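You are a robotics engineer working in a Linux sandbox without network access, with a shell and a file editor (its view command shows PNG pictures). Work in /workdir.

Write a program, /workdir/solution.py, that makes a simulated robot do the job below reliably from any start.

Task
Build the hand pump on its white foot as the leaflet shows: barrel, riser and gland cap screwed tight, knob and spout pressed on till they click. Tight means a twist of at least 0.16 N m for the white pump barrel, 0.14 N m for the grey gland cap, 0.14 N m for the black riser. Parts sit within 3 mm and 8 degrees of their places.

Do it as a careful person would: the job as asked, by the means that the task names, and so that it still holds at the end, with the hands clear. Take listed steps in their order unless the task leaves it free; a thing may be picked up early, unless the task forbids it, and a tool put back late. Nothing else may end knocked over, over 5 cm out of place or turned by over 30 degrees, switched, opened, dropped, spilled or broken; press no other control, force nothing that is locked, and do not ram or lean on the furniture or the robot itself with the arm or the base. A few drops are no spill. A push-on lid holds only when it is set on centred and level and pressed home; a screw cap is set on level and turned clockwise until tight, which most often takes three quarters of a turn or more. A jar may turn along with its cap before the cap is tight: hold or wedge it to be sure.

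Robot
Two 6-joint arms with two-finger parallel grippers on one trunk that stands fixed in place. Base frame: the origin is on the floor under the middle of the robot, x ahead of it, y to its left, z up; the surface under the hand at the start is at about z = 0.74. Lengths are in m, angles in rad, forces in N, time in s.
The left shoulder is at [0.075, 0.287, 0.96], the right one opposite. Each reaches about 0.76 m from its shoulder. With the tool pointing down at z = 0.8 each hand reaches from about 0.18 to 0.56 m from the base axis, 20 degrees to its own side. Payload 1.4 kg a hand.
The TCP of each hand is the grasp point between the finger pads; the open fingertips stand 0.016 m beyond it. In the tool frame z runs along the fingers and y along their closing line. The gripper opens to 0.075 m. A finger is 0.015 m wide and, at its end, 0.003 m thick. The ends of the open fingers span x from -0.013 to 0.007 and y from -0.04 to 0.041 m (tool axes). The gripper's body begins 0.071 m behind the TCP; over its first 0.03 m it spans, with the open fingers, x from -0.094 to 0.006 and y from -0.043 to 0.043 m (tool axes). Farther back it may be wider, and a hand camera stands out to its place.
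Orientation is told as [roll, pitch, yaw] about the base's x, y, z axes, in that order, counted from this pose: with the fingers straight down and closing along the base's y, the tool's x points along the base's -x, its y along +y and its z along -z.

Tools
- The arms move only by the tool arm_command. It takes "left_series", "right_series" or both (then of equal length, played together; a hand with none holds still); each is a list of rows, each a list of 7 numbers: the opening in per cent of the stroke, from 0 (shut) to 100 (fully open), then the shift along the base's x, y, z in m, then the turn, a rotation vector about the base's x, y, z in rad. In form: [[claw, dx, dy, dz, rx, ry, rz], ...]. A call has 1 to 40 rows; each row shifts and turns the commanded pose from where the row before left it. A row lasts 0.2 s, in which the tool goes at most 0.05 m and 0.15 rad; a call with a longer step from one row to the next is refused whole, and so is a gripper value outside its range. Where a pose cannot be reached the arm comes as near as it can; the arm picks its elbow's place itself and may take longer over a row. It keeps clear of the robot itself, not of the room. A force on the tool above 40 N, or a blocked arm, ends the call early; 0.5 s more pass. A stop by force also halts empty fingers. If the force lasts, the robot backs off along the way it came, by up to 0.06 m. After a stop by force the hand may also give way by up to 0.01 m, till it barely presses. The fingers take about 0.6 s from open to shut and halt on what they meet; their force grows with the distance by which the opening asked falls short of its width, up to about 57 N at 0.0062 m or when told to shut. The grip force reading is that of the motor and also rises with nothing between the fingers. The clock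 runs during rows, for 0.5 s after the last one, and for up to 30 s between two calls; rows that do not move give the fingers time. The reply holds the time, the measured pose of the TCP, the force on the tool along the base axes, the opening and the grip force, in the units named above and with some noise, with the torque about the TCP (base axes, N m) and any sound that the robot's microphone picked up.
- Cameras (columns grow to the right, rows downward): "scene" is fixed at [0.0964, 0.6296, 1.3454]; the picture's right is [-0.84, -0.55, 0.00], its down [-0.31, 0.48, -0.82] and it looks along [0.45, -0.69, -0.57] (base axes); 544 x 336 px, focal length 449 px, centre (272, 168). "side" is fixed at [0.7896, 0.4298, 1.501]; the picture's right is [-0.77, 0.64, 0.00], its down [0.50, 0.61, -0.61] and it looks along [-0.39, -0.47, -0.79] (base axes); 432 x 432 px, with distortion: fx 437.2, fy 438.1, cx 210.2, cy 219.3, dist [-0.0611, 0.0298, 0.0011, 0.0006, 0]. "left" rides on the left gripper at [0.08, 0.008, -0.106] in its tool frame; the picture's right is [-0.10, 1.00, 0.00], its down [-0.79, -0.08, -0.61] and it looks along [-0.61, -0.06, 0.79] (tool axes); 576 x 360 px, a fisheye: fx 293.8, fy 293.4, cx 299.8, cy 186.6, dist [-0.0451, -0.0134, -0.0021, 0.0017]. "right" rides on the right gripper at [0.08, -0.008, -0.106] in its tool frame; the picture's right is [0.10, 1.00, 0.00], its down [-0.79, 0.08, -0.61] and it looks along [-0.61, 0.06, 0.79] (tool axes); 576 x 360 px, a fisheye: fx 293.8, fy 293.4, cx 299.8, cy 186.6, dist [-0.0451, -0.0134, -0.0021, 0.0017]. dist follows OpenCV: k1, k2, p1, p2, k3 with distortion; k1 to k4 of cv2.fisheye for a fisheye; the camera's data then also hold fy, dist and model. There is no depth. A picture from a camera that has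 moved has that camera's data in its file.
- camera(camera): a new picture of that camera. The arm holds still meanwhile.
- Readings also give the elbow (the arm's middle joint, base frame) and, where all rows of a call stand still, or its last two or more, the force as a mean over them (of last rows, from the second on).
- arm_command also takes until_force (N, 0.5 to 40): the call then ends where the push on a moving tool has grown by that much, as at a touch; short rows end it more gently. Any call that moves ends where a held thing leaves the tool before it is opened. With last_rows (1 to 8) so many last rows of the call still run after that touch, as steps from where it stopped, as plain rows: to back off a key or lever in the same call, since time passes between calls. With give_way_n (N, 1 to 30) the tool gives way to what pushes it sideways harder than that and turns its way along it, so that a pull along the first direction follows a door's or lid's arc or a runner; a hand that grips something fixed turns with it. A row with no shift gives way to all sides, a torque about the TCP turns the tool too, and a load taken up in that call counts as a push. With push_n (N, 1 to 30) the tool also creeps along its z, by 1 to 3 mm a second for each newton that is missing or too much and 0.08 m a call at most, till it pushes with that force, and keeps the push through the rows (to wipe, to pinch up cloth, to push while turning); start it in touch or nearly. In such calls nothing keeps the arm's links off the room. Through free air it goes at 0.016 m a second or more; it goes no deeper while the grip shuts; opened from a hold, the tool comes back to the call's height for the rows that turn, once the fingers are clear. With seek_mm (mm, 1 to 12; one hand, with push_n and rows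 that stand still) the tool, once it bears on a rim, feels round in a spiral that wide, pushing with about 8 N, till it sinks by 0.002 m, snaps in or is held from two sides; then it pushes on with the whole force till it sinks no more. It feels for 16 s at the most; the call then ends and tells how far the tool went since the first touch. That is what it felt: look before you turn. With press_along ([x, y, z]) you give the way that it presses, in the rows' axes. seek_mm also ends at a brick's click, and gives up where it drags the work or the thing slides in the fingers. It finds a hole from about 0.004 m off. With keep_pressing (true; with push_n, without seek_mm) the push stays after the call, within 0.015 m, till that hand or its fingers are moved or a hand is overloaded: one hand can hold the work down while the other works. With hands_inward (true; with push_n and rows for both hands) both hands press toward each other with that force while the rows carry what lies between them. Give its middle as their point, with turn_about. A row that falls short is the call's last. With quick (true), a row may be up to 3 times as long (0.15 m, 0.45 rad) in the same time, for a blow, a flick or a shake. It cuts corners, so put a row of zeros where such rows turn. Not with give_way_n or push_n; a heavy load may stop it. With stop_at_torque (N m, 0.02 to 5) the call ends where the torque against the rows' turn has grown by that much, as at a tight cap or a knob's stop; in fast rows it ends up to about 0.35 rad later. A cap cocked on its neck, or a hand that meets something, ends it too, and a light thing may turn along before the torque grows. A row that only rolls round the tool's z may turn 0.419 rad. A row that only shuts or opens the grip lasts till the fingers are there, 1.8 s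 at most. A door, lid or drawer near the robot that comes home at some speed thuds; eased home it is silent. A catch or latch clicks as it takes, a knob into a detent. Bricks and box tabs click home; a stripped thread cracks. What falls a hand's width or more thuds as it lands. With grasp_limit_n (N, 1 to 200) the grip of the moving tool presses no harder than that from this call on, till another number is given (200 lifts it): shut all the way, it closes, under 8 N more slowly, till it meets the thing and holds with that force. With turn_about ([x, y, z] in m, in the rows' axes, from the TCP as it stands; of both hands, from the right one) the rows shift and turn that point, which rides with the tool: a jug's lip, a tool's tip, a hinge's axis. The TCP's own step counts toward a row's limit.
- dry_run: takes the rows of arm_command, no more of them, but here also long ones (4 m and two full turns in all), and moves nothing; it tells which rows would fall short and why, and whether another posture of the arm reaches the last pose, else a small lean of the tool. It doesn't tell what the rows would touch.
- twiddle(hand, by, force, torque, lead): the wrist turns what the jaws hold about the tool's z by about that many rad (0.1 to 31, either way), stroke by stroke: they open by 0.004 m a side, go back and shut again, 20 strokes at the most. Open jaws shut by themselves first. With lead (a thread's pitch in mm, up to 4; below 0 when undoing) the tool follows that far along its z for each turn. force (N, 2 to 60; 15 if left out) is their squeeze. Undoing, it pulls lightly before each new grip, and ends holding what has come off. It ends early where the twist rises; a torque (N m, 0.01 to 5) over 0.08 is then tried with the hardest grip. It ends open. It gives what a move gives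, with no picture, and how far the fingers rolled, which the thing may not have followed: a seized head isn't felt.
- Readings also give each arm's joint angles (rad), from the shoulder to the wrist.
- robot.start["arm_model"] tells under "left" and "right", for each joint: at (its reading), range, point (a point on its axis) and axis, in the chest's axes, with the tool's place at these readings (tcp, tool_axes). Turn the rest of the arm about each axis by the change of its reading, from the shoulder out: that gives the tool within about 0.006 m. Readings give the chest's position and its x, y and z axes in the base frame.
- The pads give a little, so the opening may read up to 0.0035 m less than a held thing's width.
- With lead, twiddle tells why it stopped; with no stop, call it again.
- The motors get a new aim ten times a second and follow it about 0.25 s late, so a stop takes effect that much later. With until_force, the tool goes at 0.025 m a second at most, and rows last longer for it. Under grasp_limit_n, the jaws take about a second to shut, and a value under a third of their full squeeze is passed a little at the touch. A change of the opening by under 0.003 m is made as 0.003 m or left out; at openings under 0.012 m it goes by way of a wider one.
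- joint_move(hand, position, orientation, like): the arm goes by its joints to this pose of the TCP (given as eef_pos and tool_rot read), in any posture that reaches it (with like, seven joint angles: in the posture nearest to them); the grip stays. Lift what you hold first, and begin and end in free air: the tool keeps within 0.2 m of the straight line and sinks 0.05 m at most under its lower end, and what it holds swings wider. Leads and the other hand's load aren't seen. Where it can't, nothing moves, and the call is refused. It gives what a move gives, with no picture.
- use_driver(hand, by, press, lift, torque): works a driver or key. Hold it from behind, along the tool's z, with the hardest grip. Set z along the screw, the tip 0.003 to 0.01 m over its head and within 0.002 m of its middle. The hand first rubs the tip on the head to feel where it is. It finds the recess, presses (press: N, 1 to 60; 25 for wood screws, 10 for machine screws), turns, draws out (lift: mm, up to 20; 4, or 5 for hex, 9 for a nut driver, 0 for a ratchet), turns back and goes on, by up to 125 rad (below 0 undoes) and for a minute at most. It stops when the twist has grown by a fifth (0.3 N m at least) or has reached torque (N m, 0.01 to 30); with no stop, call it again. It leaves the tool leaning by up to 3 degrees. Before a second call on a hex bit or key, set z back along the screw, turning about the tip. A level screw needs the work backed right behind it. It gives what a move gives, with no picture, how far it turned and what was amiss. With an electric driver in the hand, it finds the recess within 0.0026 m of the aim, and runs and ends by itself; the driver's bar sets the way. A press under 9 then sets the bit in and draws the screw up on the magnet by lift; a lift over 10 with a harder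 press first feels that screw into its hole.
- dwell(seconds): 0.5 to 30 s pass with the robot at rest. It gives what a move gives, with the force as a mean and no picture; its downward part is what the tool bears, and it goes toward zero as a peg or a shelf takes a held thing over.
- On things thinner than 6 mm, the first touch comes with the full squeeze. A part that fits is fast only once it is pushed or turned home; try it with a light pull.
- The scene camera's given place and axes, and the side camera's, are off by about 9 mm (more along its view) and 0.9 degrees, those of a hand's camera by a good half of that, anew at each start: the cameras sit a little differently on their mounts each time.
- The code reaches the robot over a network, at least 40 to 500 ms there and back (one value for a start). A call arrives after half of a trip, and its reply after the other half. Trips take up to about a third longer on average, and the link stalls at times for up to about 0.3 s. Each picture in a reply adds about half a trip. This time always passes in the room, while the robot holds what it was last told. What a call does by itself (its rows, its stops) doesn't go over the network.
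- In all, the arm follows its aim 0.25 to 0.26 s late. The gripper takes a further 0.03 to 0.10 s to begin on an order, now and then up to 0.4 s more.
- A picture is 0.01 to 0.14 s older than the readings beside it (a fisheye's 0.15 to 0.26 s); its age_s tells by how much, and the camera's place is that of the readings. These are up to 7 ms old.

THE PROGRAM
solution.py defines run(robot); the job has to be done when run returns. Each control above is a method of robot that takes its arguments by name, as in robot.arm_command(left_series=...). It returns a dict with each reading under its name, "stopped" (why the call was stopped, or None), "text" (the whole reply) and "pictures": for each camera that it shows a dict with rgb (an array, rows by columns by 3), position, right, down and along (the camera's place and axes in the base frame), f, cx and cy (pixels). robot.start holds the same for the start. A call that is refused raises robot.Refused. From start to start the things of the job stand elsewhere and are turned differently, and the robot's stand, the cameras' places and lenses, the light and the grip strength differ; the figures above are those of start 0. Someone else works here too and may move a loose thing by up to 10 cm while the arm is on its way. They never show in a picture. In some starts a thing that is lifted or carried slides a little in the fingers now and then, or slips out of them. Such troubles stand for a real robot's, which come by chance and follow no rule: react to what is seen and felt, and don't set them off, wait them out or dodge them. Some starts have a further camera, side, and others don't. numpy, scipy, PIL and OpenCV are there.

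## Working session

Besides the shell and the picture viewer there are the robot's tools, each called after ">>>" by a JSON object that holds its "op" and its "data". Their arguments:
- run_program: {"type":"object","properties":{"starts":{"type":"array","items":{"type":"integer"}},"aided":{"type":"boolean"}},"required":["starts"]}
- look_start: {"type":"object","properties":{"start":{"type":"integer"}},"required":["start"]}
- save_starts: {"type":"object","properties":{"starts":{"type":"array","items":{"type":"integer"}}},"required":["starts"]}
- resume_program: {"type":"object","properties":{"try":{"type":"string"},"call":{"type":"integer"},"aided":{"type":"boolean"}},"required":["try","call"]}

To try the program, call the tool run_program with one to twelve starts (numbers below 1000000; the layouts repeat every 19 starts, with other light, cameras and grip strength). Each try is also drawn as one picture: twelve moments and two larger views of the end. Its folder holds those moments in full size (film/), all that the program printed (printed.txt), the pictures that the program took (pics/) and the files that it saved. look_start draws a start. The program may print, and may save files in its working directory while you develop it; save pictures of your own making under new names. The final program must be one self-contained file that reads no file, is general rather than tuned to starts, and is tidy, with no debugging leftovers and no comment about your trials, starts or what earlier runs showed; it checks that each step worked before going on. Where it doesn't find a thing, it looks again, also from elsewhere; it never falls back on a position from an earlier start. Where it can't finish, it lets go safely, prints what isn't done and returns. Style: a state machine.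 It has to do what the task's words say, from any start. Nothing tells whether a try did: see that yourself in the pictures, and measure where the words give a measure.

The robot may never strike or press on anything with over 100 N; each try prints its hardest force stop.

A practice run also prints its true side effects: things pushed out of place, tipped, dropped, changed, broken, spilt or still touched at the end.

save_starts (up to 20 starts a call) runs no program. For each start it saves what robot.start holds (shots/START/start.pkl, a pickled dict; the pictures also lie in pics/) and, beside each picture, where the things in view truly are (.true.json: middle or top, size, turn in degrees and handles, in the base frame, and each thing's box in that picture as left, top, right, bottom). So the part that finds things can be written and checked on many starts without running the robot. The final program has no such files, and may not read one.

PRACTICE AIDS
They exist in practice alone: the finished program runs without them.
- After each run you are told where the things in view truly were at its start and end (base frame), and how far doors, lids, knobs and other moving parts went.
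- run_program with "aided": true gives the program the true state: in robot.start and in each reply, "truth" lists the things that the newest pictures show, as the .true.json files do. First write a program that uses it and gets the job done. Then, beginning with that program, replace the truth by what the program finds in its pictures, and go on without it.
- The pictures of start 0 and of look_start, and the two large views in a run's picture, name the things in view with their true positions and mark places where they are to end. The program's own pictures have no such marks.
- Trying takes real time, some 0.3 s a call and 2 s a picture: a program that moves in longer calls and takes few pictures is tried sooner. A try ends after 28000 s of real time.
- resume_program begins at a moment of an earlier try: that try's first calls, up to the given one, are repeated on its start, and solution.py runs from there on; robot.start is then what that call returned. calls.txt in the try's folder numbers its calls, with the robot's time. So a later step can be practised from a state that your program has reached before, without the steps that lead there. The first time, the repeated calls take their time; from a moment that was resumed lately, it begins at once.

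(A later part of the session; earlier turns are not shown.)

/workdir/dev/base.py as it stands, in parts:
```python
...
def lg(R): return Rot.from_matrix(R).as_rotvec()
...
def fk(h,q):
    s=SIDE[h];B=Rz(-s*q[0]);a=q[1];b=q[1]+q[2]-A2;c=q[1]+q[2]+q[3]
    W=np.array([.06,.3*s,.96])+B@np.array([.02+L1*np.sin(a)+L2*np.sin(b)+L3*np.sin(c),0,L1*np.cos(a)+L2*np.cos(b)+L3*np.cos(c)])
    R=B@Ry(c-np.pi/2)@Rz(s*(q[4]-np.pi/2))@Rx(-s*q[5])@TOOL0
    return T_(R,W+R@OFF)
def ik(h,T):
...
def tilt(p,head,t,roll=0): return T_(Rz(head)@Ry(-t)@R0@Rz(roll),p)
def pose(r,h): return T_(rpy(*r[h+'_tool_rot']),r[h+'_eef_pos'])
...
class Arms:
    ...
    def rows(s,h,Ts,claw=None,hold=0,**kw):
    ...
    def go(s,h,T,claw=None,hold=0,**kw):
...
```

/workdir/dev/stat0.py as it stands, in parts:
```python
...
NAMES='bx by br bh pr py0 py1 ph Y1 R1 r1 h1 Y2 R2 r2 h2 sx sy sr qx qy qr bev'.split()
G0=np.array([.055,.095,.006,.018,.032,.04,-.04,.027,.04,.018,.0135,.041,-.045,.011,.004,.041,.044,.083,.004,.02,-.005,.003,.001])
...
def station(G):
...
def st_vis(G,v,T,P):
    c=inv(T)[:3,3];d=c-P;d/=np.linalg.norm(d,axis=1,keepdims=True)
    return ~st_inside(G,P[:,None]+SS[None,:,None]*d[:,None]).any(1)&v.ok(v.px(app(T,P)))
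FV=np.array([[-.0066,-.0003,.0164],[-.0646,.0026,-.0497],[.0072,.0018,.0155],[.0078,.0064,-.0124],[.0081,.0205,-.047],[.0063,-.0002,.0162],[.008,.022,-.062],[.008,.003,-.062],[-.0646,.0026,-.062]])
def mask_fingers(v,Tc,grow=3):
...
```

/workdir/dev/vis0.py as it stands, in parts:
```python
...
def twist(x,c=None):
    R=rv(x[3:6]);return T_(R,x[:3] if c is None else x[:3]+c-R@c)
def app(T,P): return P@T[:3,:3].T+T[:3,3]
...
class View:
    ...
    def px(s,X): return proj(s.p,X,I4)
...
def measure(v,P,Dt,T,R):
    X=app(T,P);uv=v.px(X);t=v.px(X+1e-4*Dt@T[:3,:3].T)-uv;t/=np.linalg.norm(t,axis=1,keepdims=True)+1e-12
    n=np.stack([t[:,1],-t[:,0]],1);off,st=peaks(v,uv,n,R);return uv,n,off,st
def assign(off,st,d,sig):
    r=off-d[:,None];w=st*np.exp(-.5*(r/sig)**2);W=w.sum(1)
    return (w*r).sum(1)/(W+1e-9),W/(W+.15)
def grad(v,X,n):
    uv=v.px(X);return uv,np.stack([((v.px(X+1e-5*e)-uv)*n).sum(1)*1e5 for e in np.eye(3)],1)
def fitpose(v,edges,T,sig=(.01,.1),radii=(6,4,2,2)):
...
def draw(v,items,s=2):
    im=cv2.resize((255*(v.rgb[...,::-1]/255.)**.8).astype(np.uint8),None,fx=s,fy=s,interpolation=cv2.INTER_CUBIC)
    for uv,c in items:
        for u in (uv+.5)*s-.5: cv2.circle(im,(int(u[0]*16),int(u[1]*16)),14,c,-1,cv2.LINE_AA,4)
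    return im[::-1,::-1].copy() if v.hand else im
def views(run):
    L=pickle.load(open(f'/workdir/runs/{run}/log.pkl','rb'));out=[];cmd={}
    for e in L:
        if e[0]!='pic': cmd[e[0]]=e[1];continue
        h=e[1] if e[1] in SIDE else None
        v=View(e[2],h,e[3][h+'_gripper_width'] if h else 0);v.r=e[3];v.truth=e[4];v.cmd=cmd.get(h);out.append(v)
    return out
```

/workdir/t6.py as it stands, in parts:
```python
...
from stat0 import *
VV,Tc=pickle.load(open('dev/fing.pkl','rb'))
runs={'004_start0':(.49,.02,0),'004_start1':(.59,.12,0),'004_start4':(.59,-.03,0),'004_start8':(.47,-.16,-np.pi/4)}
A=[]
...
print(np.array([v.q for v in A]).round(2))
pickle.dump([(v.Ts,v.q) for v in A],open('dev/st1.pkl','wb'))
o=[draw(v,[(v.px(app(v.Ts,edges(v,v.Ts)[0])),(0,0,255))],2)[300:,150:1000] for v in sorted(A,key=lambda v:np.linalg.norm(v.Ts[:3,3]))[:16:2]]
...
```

View /workdir/v/a.png

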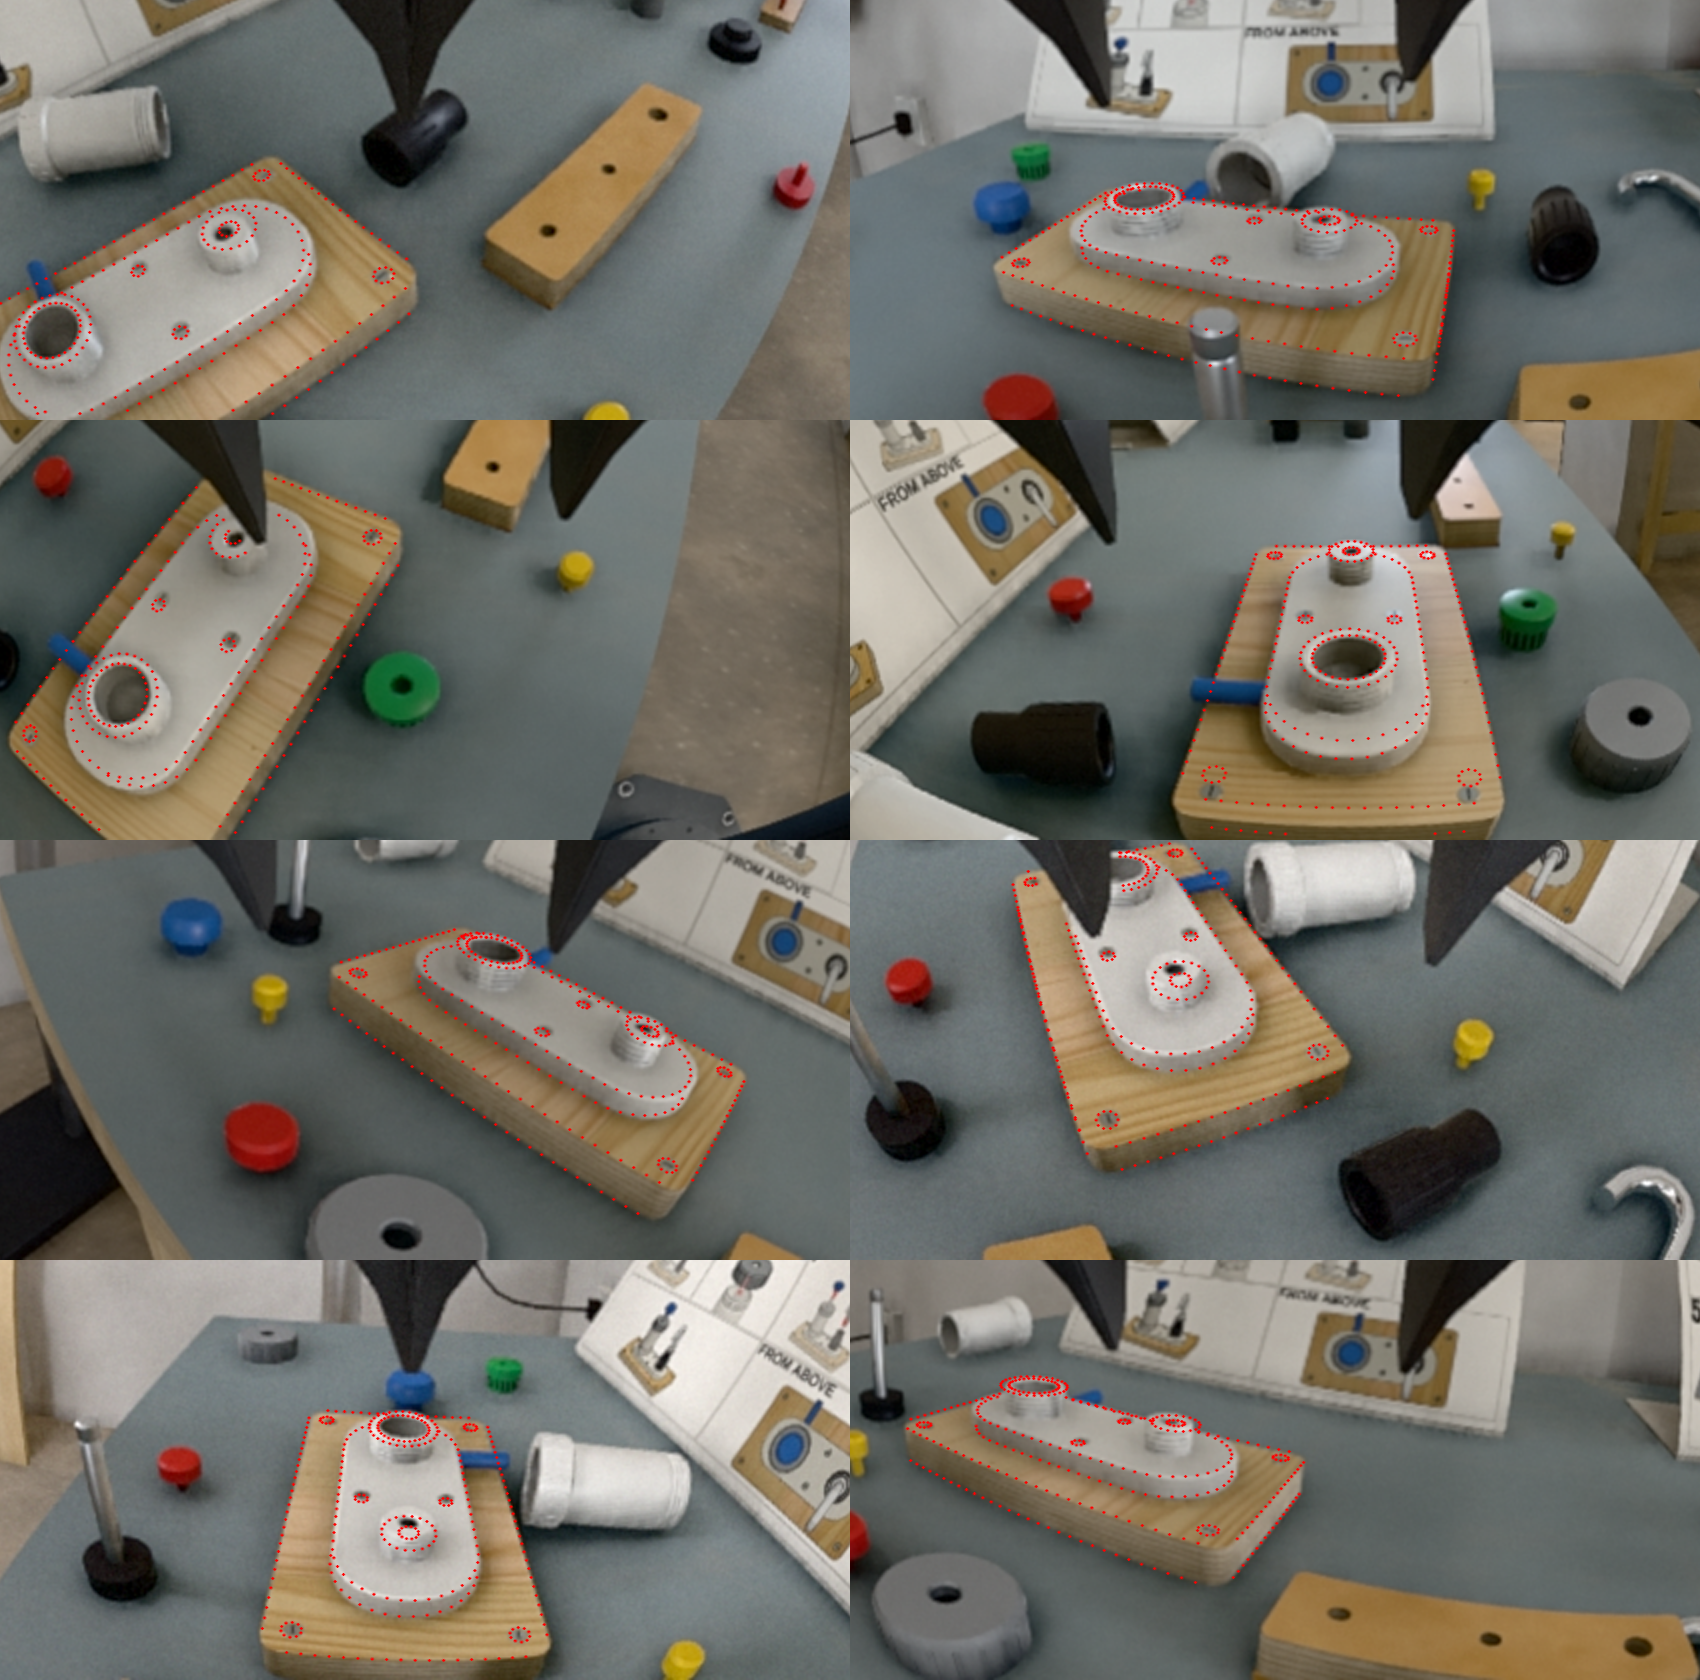

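```bash
cd /workdir; cat > t7.py <<'E'
import sys;sys.path.insert(0,'dev')
from stat0 import *
VV,Tc=pickle.load(open('dev/fing.pkl','rb'))
runs={'004_start0':(.49,.02,0),'004_start1':(.59,.12,0),'004_start4':(.59,-.03,0),'004_start8':(.47,-.16,-np.pi/4)}
A=[]
for k,(run,f) in enumerate(runs.items()):
    S=T_(Rz(f[2]),[f[0],f[1],.74]);vs=[v for v in views(run) if v.hand][:44]
    for v in vs:
        v.run=run;v.Tc=Tc[2*k+(v.hand=='right')];mask_fingers(v,v.Tc);v.tool=pose(v.r,v.hand);A.append(v);v.S=S
for v,(T,q) in zip(A,pickle.load(open('dev/st1.pkl','rb'))): v.Ts=T
G=G0.copy();n=len(G)
def edges(v,T):
    P,Dt=station(G);k=st_vis(G,v,T,P);return P[k],Dt[k]
for it,R in enumerate((6,6,5,4,4,3,3,3,2,2,2,2,2,2)):
    P,Dt=station(G);dP=np.stack([(station(G+1e-6*e)[0]-P)*1e6 for e in np.eye(n)],2)
    H=np.eye(n)/.003**2;b=-(G-G0)/.003**2;H[1,1]=1e16;b[1]=0;back=[];rs=[]
    if it in(4,7):
        for v in A: v.Ts,v.q,_=fitpose(v,edges,v.Ts,radii=(10,8,6,4,3))
    for v in A:
        T=v.Ts;k=st_vis(G,v,T,P);uv,nn,off,st=measure(v,P[k],Dt[k],T,R);d,w=assign(off,st,np.zeros(k.sum()),R/2.5)
        X=app(T,P[k]);_,g=grad(v,X,nn);Jg=np.einsum('ni,nij->nj',g@T[:3,:3],dP[k]);Jp=np.hstack([g,np.cross(X,g)])
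        Hp=Jp.T@(Jp*w[:,None])+np.diag(np.repeat([1e4,1e2],3));B=Jp.T@(Jg*w[:,None]);bp=Jp.T@(w*d);Hi=np.linalg.inv(Hp)
        H+=Jg.T@(Jg*w[:,None])-B.T@Hi@B;b+=Jg.T@(w*d)-B.T@Hi@bp;back.append((Hi,B,bp));rs.append(d[w>.5]);v.q=w.mean();v.H=Hp;v.rms=d[w>.5].std()
    x=np.linalg.solve(H,b);G+=x
    for v,(Hi,B,bp) in zip(A,back): v.Ts=twist(Hi@(bp-B@x))@v.Ts
    print(R,np.concatenate(rs).std(),np.mean([v.q for v in A]))
print(dict(zip(NAMES,(G*1e3).round(2).tolist())))
pickle.dump((G,[dict(run=v.run,hand=v.hand,Ts=v.Ts,Tc=v.Tc,tool=v.tool,cmd=v.cmd,q=v.q,H=v.H,S=v.S,rms=v.rms,r=v.r,T=v.T) for v in A]),open('dev/st2.pkl','wb'))
print(np.array([v.rms for v in A]).round(2))
o=[draw(v,[(v.px(app(v.Ts,edges(v,v.Ts)[0])),(0,0,255))],2)[300:,150:1000] for v in sorted(A,key=lambda v:np.linalg.norm(v.Ts[:3,3]))[2:14:3]]
cv2.imwrite('v/a.png',np.vstack([np.hstack(o[i:i+2]) for i in(0,2)]))
E
time python3 t7.py
```

```text
6 1.157069672943625 0.7911145628116671
6 0.9427411780989491 0.8086189010135185
5 0.7790651934520358 0.7976519706992488
4 0.6597274011890157 0.7855039916145674
4 0.588049628987283 0.8026624070954422
3 0.47673759939868904 0.8000567779947633
3 0.4282662203095018 0.8097393694076626
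3 0.4083160023743619 0.8135022882172168
2 0.37767184769908163 0.7952445821652493
2 0.3701296277685314 0.7955837599273042
2 0.368709733131637 0.7956296111920654
2 0.3685170685278408 0.7956754381939658
2 0.36833659032773025 0.7957835498785845
2 0.3683209336142095 0.7957551363118566
{'bx': 52.12, 'by': 95.0, 'br': 6.0, 'bh': 16.9, 'pr': 28.42, 'py0': 45.23, 'py1': -45.83, 'ph': 27.43, 'Y1': 37.63, 'R1': 12.09, 'r1': 12.09, 'h1': 40.55, 'Y2': -43.15, 'R2': 10.07, 'r2': 3.41, 'h2': 40.95, 'sx': 40.51, 'sy': 83.53, 'sr': 3.18, 'qx': 18.82, 'qy': -7.48, 'qr': 3.12, 'bev': -0.92}
[0.47 0.39 0.44 0.43 0.39 0.42 0.45 0.36 0.38 0.33 0.37 0.29 0.34 0.29 0.47 0.31 0.43 0.33 0.37 0.3  0.45 0.28 0.28 0.37 0.27 0.31 0.28 0.4  0.39 0.33 0.32
 0.36 0.36 0.37 0.35 0.37 0.41 0.37 0.31 0.29 0.33 0.43 0.34 0.38 0.34 0.36 0.43 0.35 0.38 0.38 0.38 0.52 0.32 0.38 0.28 0.3  0.33 0.3  0.34 0.39 0.28 0.43
 0.38 0.28 0.31 0.37 0.29 0.31 0.29 0.29 0.37 0.35 0.33 0.37 0.35 0.36 0.32 0.4  0.38 0.33 0.37 0.31 0.44 0.45 0.33 0.32 0.46 0.31 0.41 0.37 0.62 0.3  0.45
 0.41 0.26 0.34 0.27 0.34 0.31 0.3  0.29 0.32 0.31 0.31 0.31 0.39 0.33 0.29 0.33 0.31 0.34 0.38 0.35 0.32 0.36 0.35 0.36 0.33 0.44 0.38 0.39 0.33 0.31 0.43
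 0.3  0.31 0.35 0.42 0.26 0.3  0.38 0.42 0.31 0.41 0.39 0.41 0.44 0.44 0.41 0.31 0.33 0.4  0.35 0.4  0.5  0.38 0.31 0.38 0.34 0.34 0.4  0.3  0.34 0.42 0.32
 0.4  0.4  0.39 0.38 0.42 0.41 0.36 0.31 0.4  0.41 0.39 0.37 0.38 0.41 0.32 0.48 0.42 0.35 0.72 0.38 0.46]
real	0m13.752s
user	0m12.875s
sys	0m1.048s
```

```bash
cd /workdir; cat > t8.py <<'E'
import sys;sys.path.insert(0,'dev')
from stat0 import *
from scipy.optimize import least_squares
G,A=pickle.load(open('dev/st2.pkl','rb'))
def grav(h,q):
    # gravity torque shapes on the six joints (unit masses)
    s=SIDE[h];a=q[1];b=q[1]+q[2]-A2;c=q[1]+q[2]+q[3]
    def U(q):
        a=q[1];b=q[1]+q[2]-A2;c=q[1]+q[2]+q[3];T=fk(h,q)
        z1=L1*np.cos(a);z2=z1+L2*np.cos(b);z3=z2+L3*np.cos(c)
        return 9.81*(1.5*z1/2+1.0*(z1+z2)/2+.45*z2+.4*z3+.7*(T@[-.044,0,-.1,1])[2])
    return np.array([-(U(q+1e-6*e)-U(q))/1e-6 for e in np.eye(6)])
for v in A:
    v['q']=ik(v['hand'],v['tool']);v['g']=grav(v['hand'],v['q']);v['e']=v['q']-ik(v['hand'],v['cmd'])
    w,U=np.linalg.eigh(v['H']);v['L']=(U*np.sqrt(1/(1/w*9+1e-8))).T
def run(rn,feats,verbose=True):
    B=[v for v in A if v['run']==rn and v['rms']<.5];nf=len(feats);m=6*nf+6
    def err(x,v):
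        S=twist([*x[:3],0,0,x[3]],v['S'][:3,3])@v['S'];k=5+m*(v['hand']=='right');y=x[k:k+m]
        F={'o':np.ones(6),'g':v['g'],'s':v['q']-[.4,.7,1.4,.6,1.57,0],'e':v['e'],'sg':np.tanh(v['e']/.003),'gs':np.tanh(v['g']/.05),'q2':(v['q']-[.4,.7,1.4,.6,1.57,0])**2}
        q=v['q']+sum(y[6+6*i:12+6*i]*F[f] for i,f in enumerate(feats))
        Tp=twist(y[:6])@v['Tc']@inv(fk(v['hand'],q))@S;Tm=v['Ts'].copy();Tm[:3,3]*=1.0526+x[4]
        E=Tm@inv(Tp);return np.r_[E[:3,3],lg(E[:3,:3])],Tm,Tp
    def res(x):
        r=[x[:4]/.1,x[4:5]/.1]
        for k in(5,5+m): r+=[x[k:k+3]/.001,x[k+3:k+6]/.01,x[k+6:k+m]/.1]
        for v in B: r.append(v['L']@err(x,v)[0])
        return np.concatenate(r)
    s=least_squares(res,np.zeros(5+2*m),loss='soft_l1',max_nfev=12);x=s.x
    E=np.array([np.r_[(Tm[:3,3]-Tp[:3,3])*1e3,np.degrees(e[3:])] for e,Tm,Tp in (err(x,v) for v in B)])
    print(rn,feats,'cost',round(s.cost),'rms',E.std(0).round(2),'st',x[:5].round(4))
    if verbose:
      for k in(5,5+m): print(x[k:k+m].reshape(-1,6).round(4))
if __name__=='__main__':
  print(A[0]['g'])
  for rn in ['004_start0','004_start1','004_start4']:
    run(rn,['o']);run(rn,['o','g']);run(rn,['o','s'],0);run(rn,['o','g','s','sg','gs'])
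E
time python3 t8.py
```

```text
[-0.      7.7761  5.3163  0.2956  0.1331 -0.    ]
004_start0 ['o'] cost 406 rms [1.78 1.99 1.7  0.51 0.32 0.56] st [-0.001   0.0052 -0.0025 -0.0078  0.0017]
[[ 0.0034 -0.0021  0.0006 -0.0016 -0.0075  0.0139]
 [-0.0127  0.006   0.0107  0.0091  0.0006  0.0164]]
[[-0.0017 -0.0002  0.0027  0.0005  0.0002 -0.0039]
 [-0.01    0.0025  0.0088  0.0078  0.0071  0.0035]]
004_start0 ['o', 'g'] cost 752 rms [1.96 3.28 3.05 0.57 0.81 1.21] st [-0.003   0.0041 -0.0045 -0.0009 -0.0013]
[[ 0.0003 -0.0018  0.001   0.0004 -0.0014  0.0027]
 [-0.0041 -0.0003  0.0006  0.0013  0.0014  0.003 ]
 [ 0.      0.0014  0.003   0.0004 -0.0001  0.    ]]
[[ 0.0015 -0.0004  0.0022  0.0005  0.0009 -0.0013]
 [-0.0055 -0.0004  0.0006  0.0009  0.0036  0.0013]
 [-0.      0.0001  0.0037  0.0003 -0.0002 -0.    ]]
004_start0 ['o', 's'] cost 377 rms [1.75 1.97 1.71 0.47 0.32 0.56] st [ 0.0005  0.0051 -0.0022 -0.0082  0.0005]
004_start0 ['o', 'g', 's', 'sg', 'gs'] cost 769 rms [1.64 3.56 3.24 0.46 0.86 1.29] st [-0.0028  0.0038 -0.0032 -0.0007 -0.0012]
[[ 0.0002 -0.0014  0.0008  0.0004 -0.001   0.0019]
 [-0.0032 -0.0001  0.0006  0.0009  0.0014  0.0022]
 [-0.      0.001   0.0027  0.0003 -0.     -0.    ]
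 [-0.0007  0.0003 -0.0002  0.0001  0.0001 -0.0001]
 [ 0.0025 -0.0016  0.0013  0.0024  0.0003 -0.0009]
 [ 0.     -0.0001  0.0006  0.0011 -0.0005 -0.    ]]
[[ 0.0028 -0.0003  0.002   0.0003  0.0012 -0.0008]
 [-0.0047 -0.0003  0.0006  0.0009  0.003   0.001 ]
 [-0.     -0.0008  0.0037  0.0003 -0.0001 -0.    ]
 [-0.0013  0.0003 -0.0004  0.0005  0.0004  0.0003]
 [ 0.0009 -0.0018 -0.0001  0.0003 -0.0002 -0.0005]
 [ 0.     -0.0003  0.0006  0.001  -0.0005 -0.    ]]
004_start1 ['o'] cost 805 rms [2.94 3.32 2.71 0.45 0.8  1.43] st [ 0.0014  0.0051  0.0018 -0.0051 -0.002 ]
[[ 0.0019 -0.0009  0.0014  0.0029  0.0008  0.0003]
 [ 0.004  -0.0026 -0.0058 -0.0087  0.0008  0.0003]]
[[ 0.0048  0.0007  0.0037  0.0019 -0.0055  0.0149]
 [ 0.0111  0.0001 -0.0035 -0.0026 -0.0016 -0.016 ]]
004_start1 ['o', 'g'] cost 416 rms [2.21 1.95 2.06 0.44 0.46 0.4 ] st [ 0.0031  0.0113 -0.0037  0.0021 -0.0077]
[[-0.0007 -0.0003  0.0008  0.0068  0.0024  0.005 ]
 [ 0.0008 -0.005  -0.0004 -0.0354  0.0085  0.0023]
 [ 0.      0.0003  0.0034  0.0098  0.0096  0.    ]]
[[ 0.0025  0.0006 -0.0012 -0.0022 -0.0295  0.0364]
 [-0.0057  0.0062 -0.0014 -0.0345 -0.0109 -0.0613]
 [-0.      0.0007 -0.001   0.02    0.0119 -0.    ]]
004_start1 ['o', 's'] cost 585 rms [2.65 2.23 2.28 0.43 0.65 1.07] st [ 0.0019  0.0054  0.0014 -0.0073 -0.002 ]
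004_start1 ['o', 'g', 's', 'sg', 'gs'] cost 1042 rms [3.32 4.76 3.38 0.51 1.33 2.22] st [ 0.0026  0.0044 -0.0006 -0.001  -0.0007]
[[ 0.0019 -0.0001  0.0002  0.0005  0.0006  0.0003]
 [ 0.0023 -0.0003 -0.0007 -0.0013 -0.0016  0.0001]
 [-0.      0.0004 -0.0027 -0.0002  0.0001  0.    ]
 [ 0.0001  0.0002  0.0006 -0.0011 -0.0002 -0.0001]
 [ 0.0021  0.0008 -0.002   0.0025  0.0016  0.0008]
 [ 0.     -0.0003 -0.0007 -0.0013  0.001  -0.    ]]
[[ 0.0011 -0.0001  0.0026  0.0004 -0.001   0.0024]
 [ 0.0023 -0.0005 -0.0004 -0.     -0.001  -0.0027]
 [-0.      0.0011 -0.002   0.0001  0.     -0.    ]
 [ 0.0006  0.0009 -0.0013  0.0002 -0.0001  0.0002]
 [ 0.0002 -0.0012  0.0007 -0.0016  0.0009  0.0002]
 [-0.     -0.0005 -0.0004 -0.     -0.0001 -0.    ]]
004_start4 ['o'] cost 292 rms [1.71 1.42 1.33 0.26 0.26 0.33] st [ 0.0058  0.0083 -0.0013 -0.0066  0.0041]
[[-0.0015 -0.     -0.0001 -0.001   0.0047  0.0105]
 [-0.0041  0.     -0.0063 -0.0071  0.0015  0.0063]]
[[ 0.0017 -0.0005 -0.0002  0.0009 -0.0042  0.0003]
 [-0.0122  0.0011 -0.0039 -0.0016 -0.02   -0.0047]]
004_start4 ['o', 'g'] cost 447 rms [1.79 2.5  1.59 0.47 0.3  0.47] st [ 0.0025  0.0056 -0.0019 -0.0016 -0.0007]
[[ 0.0025  0.0005 -0.0009 -0.0002  0.0001  0.0038]
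 [-0.0011  0.     -0.0005 -0.001  -0.0008  0.0033]
 [-0.     -0.0003 -0.0015 -0.0001  0.0002 -0.    ]]
[[ 0.002  -0.0024  0.0019  0.0013 -0.0002 -0.0014]
 [-0.0012 -0.0013 -0.0003  0.0006 -0.0028  0.0007]
 [-0.      0.0008 -0.0004 -0.0001 -0.0003  0.    ]]
004_start4 ['o', 's'] cost 279 rms [1.78 1.3  1.27 0.26 0.22 0.36] st [ 0.0025  0.0084 -0.0005 -0.0047 -0.0018]
004_start4 ['o', 'g', 's', 'sg', 'gs'] cost 394 rms [1.51 2.15 1.33 0.44 0.25 0.46] st [ 0.0018  0.005  -0.0007 -0.0013 -0.0007]
[[ 0.0026  0.0002 -0.0008  0.      0.0001  0.0027]
 [ 0.0001  0.0001 -0.0001 -0.0005 -0.0009  0.0025]
 [ 0.     -0.0005 -0.0005 -0.0003  0.0002  0.    ]
 [ 0.0003 -0.0003  0.0002 -0.0001 -0.0004 -0.0001]
 [ 0.0025 -0.002   0.0015 -0.0019  0.0005 -0.0007]
 [-0.      0.0001 -0.0001 -0.0005  0.0011 -0.    ]]
[[ 0.002  -0.0007  0.0028  0.0005 -0.0001 -0.0011]
 [-0.0012 -0.0007 -0.0001  0.0002 -0.0022  0.0006]
 [-0.      0.0004 -0.0004  0.0002 -0.0001 -0.    ]
 [-0.0003  0.001  -0.001   0.      0.0003  0.0003]
 [ 0.0024  0.0011  0.0011 -0.0011 -0.0005 -0.0006]
 [-0.     -0.0007 -0.0001  0.0002  0.      0.    ]]
real	0m20.115s
user	0m26.804s
sys	0m0.035s
```

```bash
cd /workdir; python3 - <<'E'
s=open('t8.py').read()
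s=s.replace("s=least_squares(res,np.zeros(5+2*m),loss='soft_l1',max_nfev=12);x=s.x","""x=np.zeros(5+2*m)
    for it in range(6):
        r=res(x)
        if it in(0,1,3): J=np.stack([(res(x+1e-6*e)-r)*1e6 for e in np.eye(len(x))],1)
        w=1/np.sqrt(1+r*r/4) if it else np.ones(len(r));x=x-np.linalg.solve(J.T@(J*w[:,None]),J.T@(w*r))
    r=res(x);cost=(2*4*(np.sqrt(1+r*r/4)-1)).sum()""").replace("round(s.cost)","round(cost),len(r)")
s=s.replace("run(rn,['o']);run(rn,['o','g']);run(rn,['o','s'],0);run(rn,['o','g','s','sg','gs'])","run(rn,['o'],0);run(rn,['o','g']);run(rn,['o','g','s'],0);run(rn,['o','g','sg'],0);run(rn,['o','g','gs']);run(rn,['o','g','gs','sg','s','q2'],0)")
open('t8.py','w').write(s)
E
time python3 t8.py
```

```text
[-0.      7.7761  5.3163  0.2956  0.1331 -0.    ]
004_start0 ['o'] cost 722 293 rms [1.55 1.15 1.45 0.33 0.37 0.28] st [-0.0071  0.0124 -0.0056  0.013  -0.0036]
004_start0 ['o', 'g'] cost 647 305 rms [1.42 1.03 1.42 0.29 0.3  0.27] st [-0.0098  0.0123 -0.0069  0.0139 -0.0068]
[[ 0.001   0.0004 -0.0001  0.0091  0.0036 -0.0114]
 [-0.0136 -0.0177  0.0385  0.0097 -0.0011  0.0714]
 [ 0.      0.0016 -0.0004  0.021   0.0698 -0.    ]]
[[ 0.0001  0.0009  0.0002  0.0084 -0.0022 -0.003 ]
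 [ 0.0118 -0.0051  0.0086 -0.0019  0.008   0.0063]
 [ 0.      0.0007  0.003   0.0051  0.0328 -0.    ]]
004_start0 ['o', 'g', 's'] cost 571 317 rms [1.34 1.02 1.38 0.3  0.29 0.22] st [-0.0127  0.0099 -0.0064  0.0118 -0.0153]
004_start0 ['o', 'g', 'sg'] cost 247 317 rms [0.59 0.65 0.89 0.19 0.2  0.18] st [-0.0092  0.0098 -0.0014  0.0057 -0.0054]
004_start0 ['o', 'g', 'gs'] cost 594 317 rms [1.41 0.95 1.32 0.27 0.29 0.24] st [-0.0092  0.0135 -0.0068  0.0153 -0.0064]
[[ 0.0005  0.0006  0.0004  0.0105  0.0015 -0.0062]
 [-0.0126 -0.0079  0.0201  0.0006  0.002   0.0681]
 [ 0.      0.0014 -0.0006  0.0152  0.046  -0.    ]
 [ 0.     -0.0079  0.0201  0.0103  0.0025 -0.    ]]
[[ 0.0001  0.0008 -0.0003  0.0098 -0.0014 -0.0035]
 [ 0.0143 -0.0004  0.0064 -0.0048  0.0087  0.0061]
 [ 0.      0.0005  0.0015  0.0056  0.0045  0.    ]
 [ 0.     -0.0004  0.0064  0.0048  0.0056  0.    ]]
004_start0 ['o', 'g', 'gs', 'sg', 's', 'q2'] cost 182 353 rms [0.58 0.53 0.9  0.18 0.19 0.16] st [-0.0101  0.0093 -0.0016  0.0054 -0.0052]
004_start1 ['o'] cost 1108 287 rms [2.13 1.61 1.74 0.48 0.42 0.43] st [ 0.0028  0.0099 -0.0078 -0.0009 -0.0029]
004_start1 ['o', 'g'] cost 1031 299 rms [2.07 1.44 1.88 0.51 0.44 0.45] st [ 0.0031  0.0064 -0.0111 -0.0068 -0.0015]
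[[ 0.      0.0013  0.0005  0.0102  0.0017  0.0021]
 [ 0.0056  0.0085  0.0242 -0.0435  0.0048  0.0013]
 [ 0.      0.0001 -0.0013  0.0143  0.0251 -0.    ]]
[[-0.0009  0.0006 -0.0001  0.0017 -0.007   0.0083]
 [-0.0065 -0.0054  0.0142 -0.0361 -0.008  -0.0833]
 [ 0.      0.0013  0.0002  0.0165  0.0575  0.    ]]
004_start1 ['o', 'g', 's'] cost 962 311 rms [1.99 1.34 1.74 0.47 0.4  0.42] st [ 0.0055  0.0055  0.0008 -0.0087  0.0059]
004_start1 ['o', 'g', 'sg'] cost 446 311 rms [1.27 0.84 1.11 0.39 0.29 0.49] st [ 0.0015  0.0108 -0.0018 -0.0006 -0.0033]
004_start1 ['o', 'g', 'gs'] cost 1024 311 rms [2.08 1.44 1.88 0.52 0.42 0.44] st [ 0.0029  0.0066 -0.0105 -0.0065 -0.0021]
[[ 0.0001  0.0013  0.0002  0.0124  0.0012  0.0007]
 [ 0.0056  0.0029  0.0142 -0.0329  0.0046  0.0024]
 [ 0.      0.0002 -0.0018  0.014   0.0204 -0.    ]
 [ 0.      0.0029  0.0142 -0.0092  0.0026 -0.    ]]
[[-0.0008  0.0004 -0.0004  0.0024 -0.0067  0.0085]
 [-0.0059 -0.0033  0.0077 -0.0167 -0.008  -0.083 ]
 [ 0.      0.0014 -0.      0.0173  0.0537 -0.    ]
 [ 0.     -0.0033  0.0077 -0.0188  0.0012  0.    ]]
004_start1 ['o', 'g', 'gs', 'sg', 's', 'q2'] cost 320 347 rms [0.97 0.69 1.   0.32 0.31 0.45] st [ 0.0006  0.0089 -0.0018 -0.0035 -0.0081]
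004_start4 ['o'] cost 857 287 rms [1.64 1.17 1.47 0.24 0.26 0.42] st [ 0.0072  0.0068 -0.0039 -0.0063  0.0067]
004_start4 ['o', 'g'] cost 766 299 rms [1.62 1.03 1.2  0.22 0.31 0.37] st [ 0.0008  0.0083  0.0077 -0.0033 -0.0035]
[[-0.001  -0.0014 -0.0001 -0.0046  0.0007  0.0196]
 [ 0.0026 -0.0367 -0.0158 -0.0014  0.0041  0.0063]
 [ 0.      0.0016  0.0036 -0.0024 -0.0139 -0.    ]]
[[ 0.0003 -0.0035  0.0001 -0.0073 -0.0006 -0.0036]
 [-0.0111 -0.0334 -0.0235  0.0055 -0.023  -0.014 ]
 [ 0.      0.0016  0.0049  0.0016 -0.0226  0.    ]]
004_start4 ['o', 'g', 's'] cost 723 311 rms [1.6  0.98 1.15 0.22 0.33 0.35] st [-0.0025  0.0027  0.0031 -0.0123 -0.0136]
004_start4 ['o', 'g', 'sg'] cost 393 311 rms [0.85 0.88 0.97 0.18 0.2  0.26] st [-0.0003  0.0076 -0.0014 -0.007  -0.0004]
004_start4 ['o', 'g', 'gs'] cost 722 311 rms [1.47 1.   1.2  0.2  0.31 0.36] st [ 0.002   0.0091  0.0055 -0.0012 -0.0012]
[[-0.001  -0.0016 -0.0005 -0.0025  0.0006  0.0182]
 [ 0.0001 -0.0172 -0.0094 -0.0018  0.0035  0.0071]
 [ 0.      0.0015  0.0047 -0.0023 -0.02   -0.    ]
 [ 0.     -0.0172 -0.0094 -0.0018  0.0039 -0.    ]]
[[ 0.0005 -0.003  -0.0003 -0.0042  0.001  -0.0061]
 [-0.0085 -0.0137 -0.01   -0.0481 -0.0199 -0.0159]
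 [ 0.      0.0014  0.0044  0.0014 -0.0636  0.    ]
 [ 0.     -0.0137 -0.01    0.0514  0.0082  0.    ]]
004_start4 ['o', 'g', 'gs', 'sg', 's', 'q2'] cost 274 347 rms [0.65 0.68 1.02 0.19 0.22 0.26] st [-0.0059  0.0048  0.0057 -0.0097 -0.0062]
real	0m13.943s
user	0m14.960s
sys	0m0.067s
```

```bash
cd /workdir; python3 - <<'E'
s=open('t8.py').read()
s=s.replace("def run(rn,","""prev={}
for v in A:
    k=(v['run'],v['hand']);v['d']=v['q']-prev.get(k,ik(v['hand'],tilt([.25,.36*SIDE[v['hand']],.97],0,0)));prev[k]=v['q']
def run(rn,""").replace("F={'o'","F={'d':np.tanh(v['d']/.02),'o'").replace("v['rms']<.5","v['rms']<.43")
s=s[:s.index("  print(A[0]")]+"""  for rn in ['004_start0','004_start1','004_start4','004_start8']:
    run(rn,['o','g','d']);run(rn,['o','g','e'],0);run(rn,['o','g','sg'],0);run(rn,['o','g','d','e'],0)
"""
open('t8.py','w').write(s)
E
time python3 t8.py
```

```text
004_start0 ['o', 'g', 'd'] cost 219 281 rms [0.76 0.62 1.09 0.19 0.24 0.23] st [-0.0092  0.0113 -0.0022  0.0092 -0.0095]
[[ 0.0006  0.0007  0.0005  0.0096  0.0015 -0.0081]
 [-0.0071 -0.0108 -0.0108  0.0342  0.0035  0.0694]
 [ 0.      0.0018  0.0032  0.0188  0.0432  0.    ]
 [-0.003  -0.0005  0.0008 -0.0019 -0.0036 -0.0004]]
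[[ 0.      0.0007  0.0009  0.0112 -0.0023 -0.0025]
 [ 0.0098 -0.0096  0.0035  0.0069  0.0082  0.0082]
 [ 0.      0.0011  0.0022  0.0062  0.0096 -0.    ]
 [-0.0023 -0.0012  0.0001  0.0003 -0.0041 -0.0002]]
004_start0 ['o', 'g', 'e'] cost 205 281 rms [0.58 0.53 0.8  0.17 0.21 0.19] st [-0.0093  0.0101 -0.0014  0.0068 -0.0049]
004_start0 ['o', 'g', 'sg'] cost 155 281 rms [0.53 0.49 0.82 0.17 0.2  0.18] st [-0.0087  0.0098 -0.0003  0.0041 -0.0044]
004_start0 ['o', 'g', 'd', 'e'] cost 163 293 rms [0.54 0.53 0.85 0.16 0.22 0.19] st [-0.0089  0.0103 -0.0006  0.0079 -0.0072]
004_start1 ['o', 'g', 'd'] cost 513 287 rms [1.47 0.91 1.34 0.49 0.29 0.52] st [ 0.0022  0.0069 -0.0019 -0.0048 -0.0056]
[[-0.0003  0.0002  0.0001  0.0107 -0.0008  0.0037]
 [ 0.0093 -0.0164  0.0076 -0.0227  0.0072  0.0041]
 [ 0.      0.0016 -0.0003  0.012  -0.0038 -0.    ]
 [-0.0027 -0.0022  0.0006 -0.0023 -0.0079 -0.0027]]
[[-0.0001 -0.0009 -0.0019  0.002  -0.0031  0.002 ]
 [-0.0038 -0.0086 -0.0419 -0.0085 -0.0092 -0.0884]
 [ 0.      0.001   0.0066  0.0139  0.023  -0.    ]
 [ 0.0001 -0.0014 -0.0001 -0.0032 -0.006  -0.0065]]
004_start1 ['o', 'g', 'e'] cost 374 287 rms [1.   0.77 1.12 0.38 0.26 0.35] st [ 0.0023  0.0094 -0.0039 -0.0018  0.0009]
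004_start1 ['o', 'g', 'sg'] cost 402 287 rms [1.27 0.89 1.14 0.38 0.29 0.45] st [ 0.0014  0.0113 -0.0019  0.0001 -0.0033]
004_start1 ['o', 'g', 'd', 'e'] cost 273 299 rms [0.78 0.56 1.02 0.36 0.27 0.42] st [ 0.0005  0.008  -0.     -0.0046 -0.0026]
004_start4 ['o', 'g', 'd'] cost 309 293 rms [0.85 0.69 1.24 0.21 0.18 0.25] st [ 0.001   0.0035 -0.0013 -0.0145 -0.0059]
[[-0.001  -0.0002  0.0018  0.002  -0.0032  0.013 ]
 [ 0.0139  0.0208 -0.0196 -0.0175  0.006   0.0079]
 [ 0.     -0.0013  0.0028 -0.0011 -0.0162 -0.    ]
 [-0.0023  0.0035  0.0003  0.0034 -0.001  -0.0005]]
[[ 0.0002  0.0002  0.0005  0.0009  0.0005 -0.0032]
 [-0.017  -0.0196  0.0012 -0.0113 -0.0211 -0.0095]
 [ 0.      0.0013  0.0022  0.0097  0.0063 -0.    ]
 [-0.0031  0.0009 -0.0002  0.0024 -0.0006  0.0014]]
004_start4 ['o', 'g', 'e'] cost 356 293 rms [0.83 0.73 0.93 0.19 0.19 0.24] st [-0.0001  0.0081 -0.0018 -0.0048  0.0006]
004_start4 ['o', 'g', 'sg'] cost 334 293 rms [0.82 0.8  1.12 0.21 0.2  0.24] st [ 0.0005  0.007  -0.0034 -0.0085  0.0012]
004_start4 ['o', 'g', 'd', 'e'] cost 245 305 rms [0.73 0.56 1.03 0.18 0.18 0.25] st [-0.0001  0.0059  0.0013 -0.0112 -0.0062]
004_start8 ['o', 'g', 'd'] cost 264 281 rms [0.81 0.7  1.39 0.36 0.36 0.41] st [-0.0019  0.0148 -0.0023  0.0142 -0.0046]
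[[ 0.      0.0008  0.0006  0.0101 -0.0007 -0.0005]
 [-0.0085 -0.0148  0.0245  0.0135 -0.0141 -0.0059]
 [ 0.      0.0016 -0.0017  0.0154  0.0393  0.    ]
 [-0.0023 -0.0003  0.0008 -0.0016 -0.002  -0.0009]]
[[-0.     -0.0001  0.0046  0.0166 -0.0046 -0.0036]
 [ 0.0021  0.004  -0.0018 -0.0092 -0.0182 -0.0699]
 [ 0.      0.0008  0.0023 -0.0043  0.0055 -0.    ]
 [-0.0025 -0.0009 -0.0008 -0.0015 -0.0027 -0.003 ]]
004_start8 ['o', 'g', 'e'] cost 241 281 rms [0.7  0.65 1.13 0.33 0.29 0.33] st [-0.0002  0.0138 -0.0035  0.0104  0.002 ]
004_start8 ['o', 'g', 'sg'] cost 237 281 rms [0.7  0.73 1.06 0.35 0.27 0.33] st [-0.0015  0.0138 -0.0031  0.01   -0.0014]
004_start8 ['o', 'g', 'd', 'e'] cost 193 293 rms [0.65 0.5  1.15 0.35 0.31 0.34] st [-0.0018  0.0138 -0.0021  0.0103 -0.0033]
real	0m12.005s
user	0m13.331s
sys	0m0.031s
```

```bash
cd /workdir
cat > solution.py <<'E'
import sys;sys.path.insert(0,'/workdir/dev')
from base import *
D=np.radians
def run(robot):
    A=Arms(robot);rng=np.random.default_rng(1);h='left'
    A.go('right',tilt([.25,-.36,.97],0,0))
    F=np.array([.009,.027,.02,.021,.012,.013])
    def Q(r): return ik(h,pose(r,h))
    def err(r,T): E=pose(r,h);return np.r_[(E[:3,3]-T[:3,3])*1e3,np.degrees(lg(E[:3,:3]@T[:3,:3].T))]
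    def tgt(): return tilt(np.array([.56,.14,.87])+rng.uniform(-.003,.003,3),D(-15),D(35))
    A.go(h,tgt(),hold=1)
    for name,amps in [('dith1',[1.6,1.5,1.4,1.3,1.2,1.1,1,.9,.8,.7,.5]),('dith2',np.linspace(2.4,.8,18)),('dith3',np.repeat(np.linspace(1.6,.7,10),2)),('dith4',np.linspace(1.8,.8,30))]:
        E=[];EQ=[]
        for i in range(8):
            T=tgt();q=ik(h,T)
            sg=[(-1)**(k//2 if name=='dith3' else k) for k in range(len(amps))]
            r=A.rows(h,[fk(h,q+F*a*s*[1,1,-1,1,1,1]) for a,s in zip(np.r_[.7,amps],[-1]+sg)]+[T]);E.append(err(r,T));EQ.append(Q(r)-q)
        print(name,np.mean(E,0).round(2),np.std(E,0).round(2),'q',np.mean(EQ,0),np.std(EQ,0))
    for n in(1,3,8):
        E=[];EQ=[]
        for i in range(8):
            T=tgt();q=ik(h,T);dq=np.array([.03,-.08,.06,.06,.05,.05])
            A.go(h,fk(h,q+dq))
            r=A.rows(h,[fk(h,q+dq*(1-(k+1)/(n+1))) for k in range(n+1)]);E.append(err(r,T));EQ.append(Q(r)-q)
        print('reapp',n,np.mean(E,0).round(2),np.std(E,0).round(2),'q',np.mean(EQ,0),np.std(EQ,0))
    # pulses
    for j in range(6):
        q=Q(A.r);A.rows(h,[fk(h,q)]);o=[]
        for a in [1,1.2,1.4,1.6,1.8,2,2.3,-1,-1.2,-1.4,-1.6,-1.8,-2,-2.3]:
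            q=Q(A.r);e=np.eye(6)[j]*F[j]*a
            r=A.rows(h,[fk(h,q+e*.3),fk(h,q+e),fk(h,q+e*.3),fk(h,q)]);o.append((Q(r)-q)[j]*1e3)
        print('pulse',j,np.round(o,1))
    # slow descent
    T=tilt([.60,.32,.85],0,D(35));A.go(h,T,claw=0,hold=2)
    T=tilt([.60,.32,.80],0,D(35));A.go(h,T)
    T=tilt([.585,.24,.85],0,D(35));A.go(h,T)
    pickle.dump(A.log,open('log.pkl','wb'))
E
sed -i 's/    # slow descent.*//; /T=tilt(\[.60,.32/d; /T=tilt(\[.585/d' solution.py
python3 - <<'E'
s=open('/workdir/solution.py').read()
s=s.replace("    pickle.dump","""    A.go(h,tilt([.62,.29,.88],0,D(35)),claw=0,hold=2)
    for z in list(np.arange(.80,.755,-.005))+list(np.arange(.75,.64,-.01))+[.70,.72,.74,.76,.78]:
        T=tilt([.62,.29,z],0,D(35));r=A.go(h,T,hold=2)
        print(round(z,3),err(r,T).round(1),(Q(r)-ik(h,T)).round(3),r['left_mean force'],r['left_torque'])
        if r['stopped']: break
    pickle.dump""")
open('/workdir/solution.py','w').write(s)
E
```

```text
(no output)
```

>>> {"op": "run_program", "data": {"starts": [3]}}

```text
start 3: the program crashed; ended at 417 s after 192 calls; force stops 1, the hardest at 41 N; side effects: none; picture: runs/005_start3/film.png
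truly, at the start (base frame, m): green strainer middle [0.376, -0.067, 0.751], turned 143.0 degrees; red inlet valve middle [0.589, -0.035, 0.751], turned -145.0 degrees; yellow outlet valve middle [0.343, 0.118, 0.751], turned -17.0 degrees; pump plunger middle [0.424, 0.274, 0.782], turned -138.0 degrees; white pump barrel middle [0.523, 0.273, 0.764], turned -102.0 degrees; black riser middle [0.641, 0.043, 0.757], turned 151.0 degrees; grey gland cap middle [0.442, 0.174, 0.749], turned 51.0 degrees; blue pump knob middle [0.452, 0.334, 0.753], turned 0.0 degrees; swivel spout middle [0.522, -0.178, 0.748], turned 179.0 degrees; red blade fuse middle [0.385, -0.447, 0.754], turned -90.0 degrees; blue blade fuse middle [0.385, -0.495, 0.754], turned -90.0 degrees; black dust cap middle [0.405, -0.365, 0.75], turned -90.0 degrees; orange blade fuse middle [0.385, -0.543, 0.754], turned -90.0 degrees; round charger middle [0.485, -0.37, 0.757], turned -90.0 degrees; switch panel fascia middle [0.52, -0.58, 0.782], turned -90.0 degrees; battery voltmeter middle [0.56, -0.37, 0.754], turned -90.0 degrees
truly, at the end (base frame, m): green strainer middle [0.376, -0.067, 0.751], turned 143.0 degrees; red inlet valve middle [0.589, -0.035, 0.751], turned -145.0 degrees; yellow outlet valve middle [0.343, 0.118, 0.751], turned -17.0 degrees; pump plunger middle [0.424, 0.274, 0.782], turned -138.0 degrees; white pump barrel middle [0.523, 0.273, 0.764], turned -102.0 degrees; black riser middle [0.641, 0.043, 0.757], turned 151.0 degrees; grey gland cap middle [0.442, 0.174, 0.749], turned 51.0 degrees; blue pump knob middle [0.452, 0.334, 0.753], turned 0.0 degrees; swivel spout middle [0.522, -0.178, 0.748], turned 179.0 degrees; red blade fuse middle [0.385, -0.447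, 0.754], turned -90.0 degrees; black dust cap middle [0.405, -0.365, 0.75], turned -90.0 degrees; blue blade fuse middle [0.385, -0.495, 0.754], turned -90.0 degrees; orange blade fuse middle [0.385, -0.543, 0.754], turned -90.0 degrees; round charger middle [0.485, -0.37, 0.757], turned -90.0 degrees; leaflet middle [0.799, 0.024, 0.873], turned -91.0 degrees; battery voltmeter middle [0.56, -0.37, 0.754], turned -90.0 degrees
.0, 0.05, 0.05]
0.785 [ 5.1 -0.1 18.4 -0.2 -1.5  0.9] [ 0.001 -0.031 -0.01   0.014  0.008  0.015] [0.39, -0.05, 1.13] [0.0, 0.04, 0.04]
0.78 [ 5.4  0.2 16.4 -0.1 -1.3  0.9] [ 0.001 -0.024 -0.016  0.018  0.008  0.014] [-0.35, 0.09, 1.16] [-0.03, 0.06, 0.06]
0.775 [ 5.8  0.8 18.  -0.2 -1.4  0.8] [-0.001 -0.028 -0.013  0.017  0.006  0.013] [0.04, 0.03, 1.01] [0.0, 0.04, 0.05]
0.77 [ 6.1  0.3 18.6 -0.2 -1.5  0.9] [ 0.    -0.029 -0.013  0.017  0.007  0.014] [0.18, -0.04, 1.3] [-0.01, 0.02, 0.07]
0.765 [ 6.6 -0.1 18.5 -0.2 -1.5  0.9] [ 0.001 -0.028 -0.016  0.018  0.008  0.015] [0.35, -0.07, 1.27] [-0.02, 0.04, 0.02]
0.76 [ 6.1  0.3 17.5 -0.1 -1.4  0.9] [ 0.    -0.027 -0.013  0.017  0.008  0.014] [0.38, 0.09, 1.21] [-0.01, 0.03, 0.02]
0.755 [ 6.3  0.  17.2 -0.1 -1.4  0.9] [ 0.001 -0.027 -0.013  0.016  0.008  0.014] [0.22, -0.08, 1.15] [0.0, 0.05, 0.03]
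0.75 [ 5.6  0.7 16.2 -0.2 -1.2  0.8] [-0.001 -0.026 -0.011  0.017  0.006  0.013] [-0.24, -0.28, 0.89] [-0.03, 0.06, 0.04]
0.74 [ 6.3  0.1 24.8 -0.1 -1.4  0.8] [ 0.001 -0.045 -0.012  0.033  0.007  0.013] [-2.23, 0.08, 4.79] [-0.02, 0.08, 0.04]
0.73 [ 6.5  0.5 33.7 -0.1 -1.4  0.9] [ 0.    -0.065 -0.013  0.054  0.008  0.014] [-4.67, 0.01, 9.11] [0.01, 0.12, 0.02]
0.72 [ 6.3  0.5 42.7 -0.1 -1.4  0.9] [ 0.    -0.087 -0.009  0.072  0.008  0.014] [-8.55, 0.32, 13.23] [0.02, 0.21, 0.04]
0.71 [ 6.4  0.7 51.8 -0.1 -1.4  0.9] [-0.    -0.11  -0.005  0.091  0.008  0.014] [-11.97, 0.48, 17.92] [0.0, 0.15, 0.11]
0.7 [ 6.2  0.9 60.8 -0.1 -1.3  0.9] [-0.001 -0.133  0.     0.11   0.008  0.014] [-16.76, -0.15, 23.05] [0.01, 0.21, 0.06]
0.69 [ 7.1  0.7 69.7 -0.1 -0.7  0.8] [-0.    -0.147 -0.017  0.152  0.007  0.012] [-19.41, 0.53, 27.32] [0.06, 0.27, 0.05]
0.68 [ 7.3  1.3 78.3 -0.1 -0.1  0.9] [-0.002 -0.163 -0.028  0.19   0.006  0.012] [-21.57, 0.28, 31.72] [0.0, 0.35, 0.03]
STOP stopped in row 2 (left hand): the force on the tool passed its limit at 41 N (the readings are from after the stop); the commanded pose is now the measured one []
Traceback (most recent call last):
  File "solution.py", line 37, in run
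    print(round(z,3),err(r,T).round(1),(Q(r)-ik(h,T)).round(3),r['left_mean force'],r['left_torque'])
                                                               ~^^^^^^^^^^^^^^^^^^^
KeyError: 'left_mean force'
```

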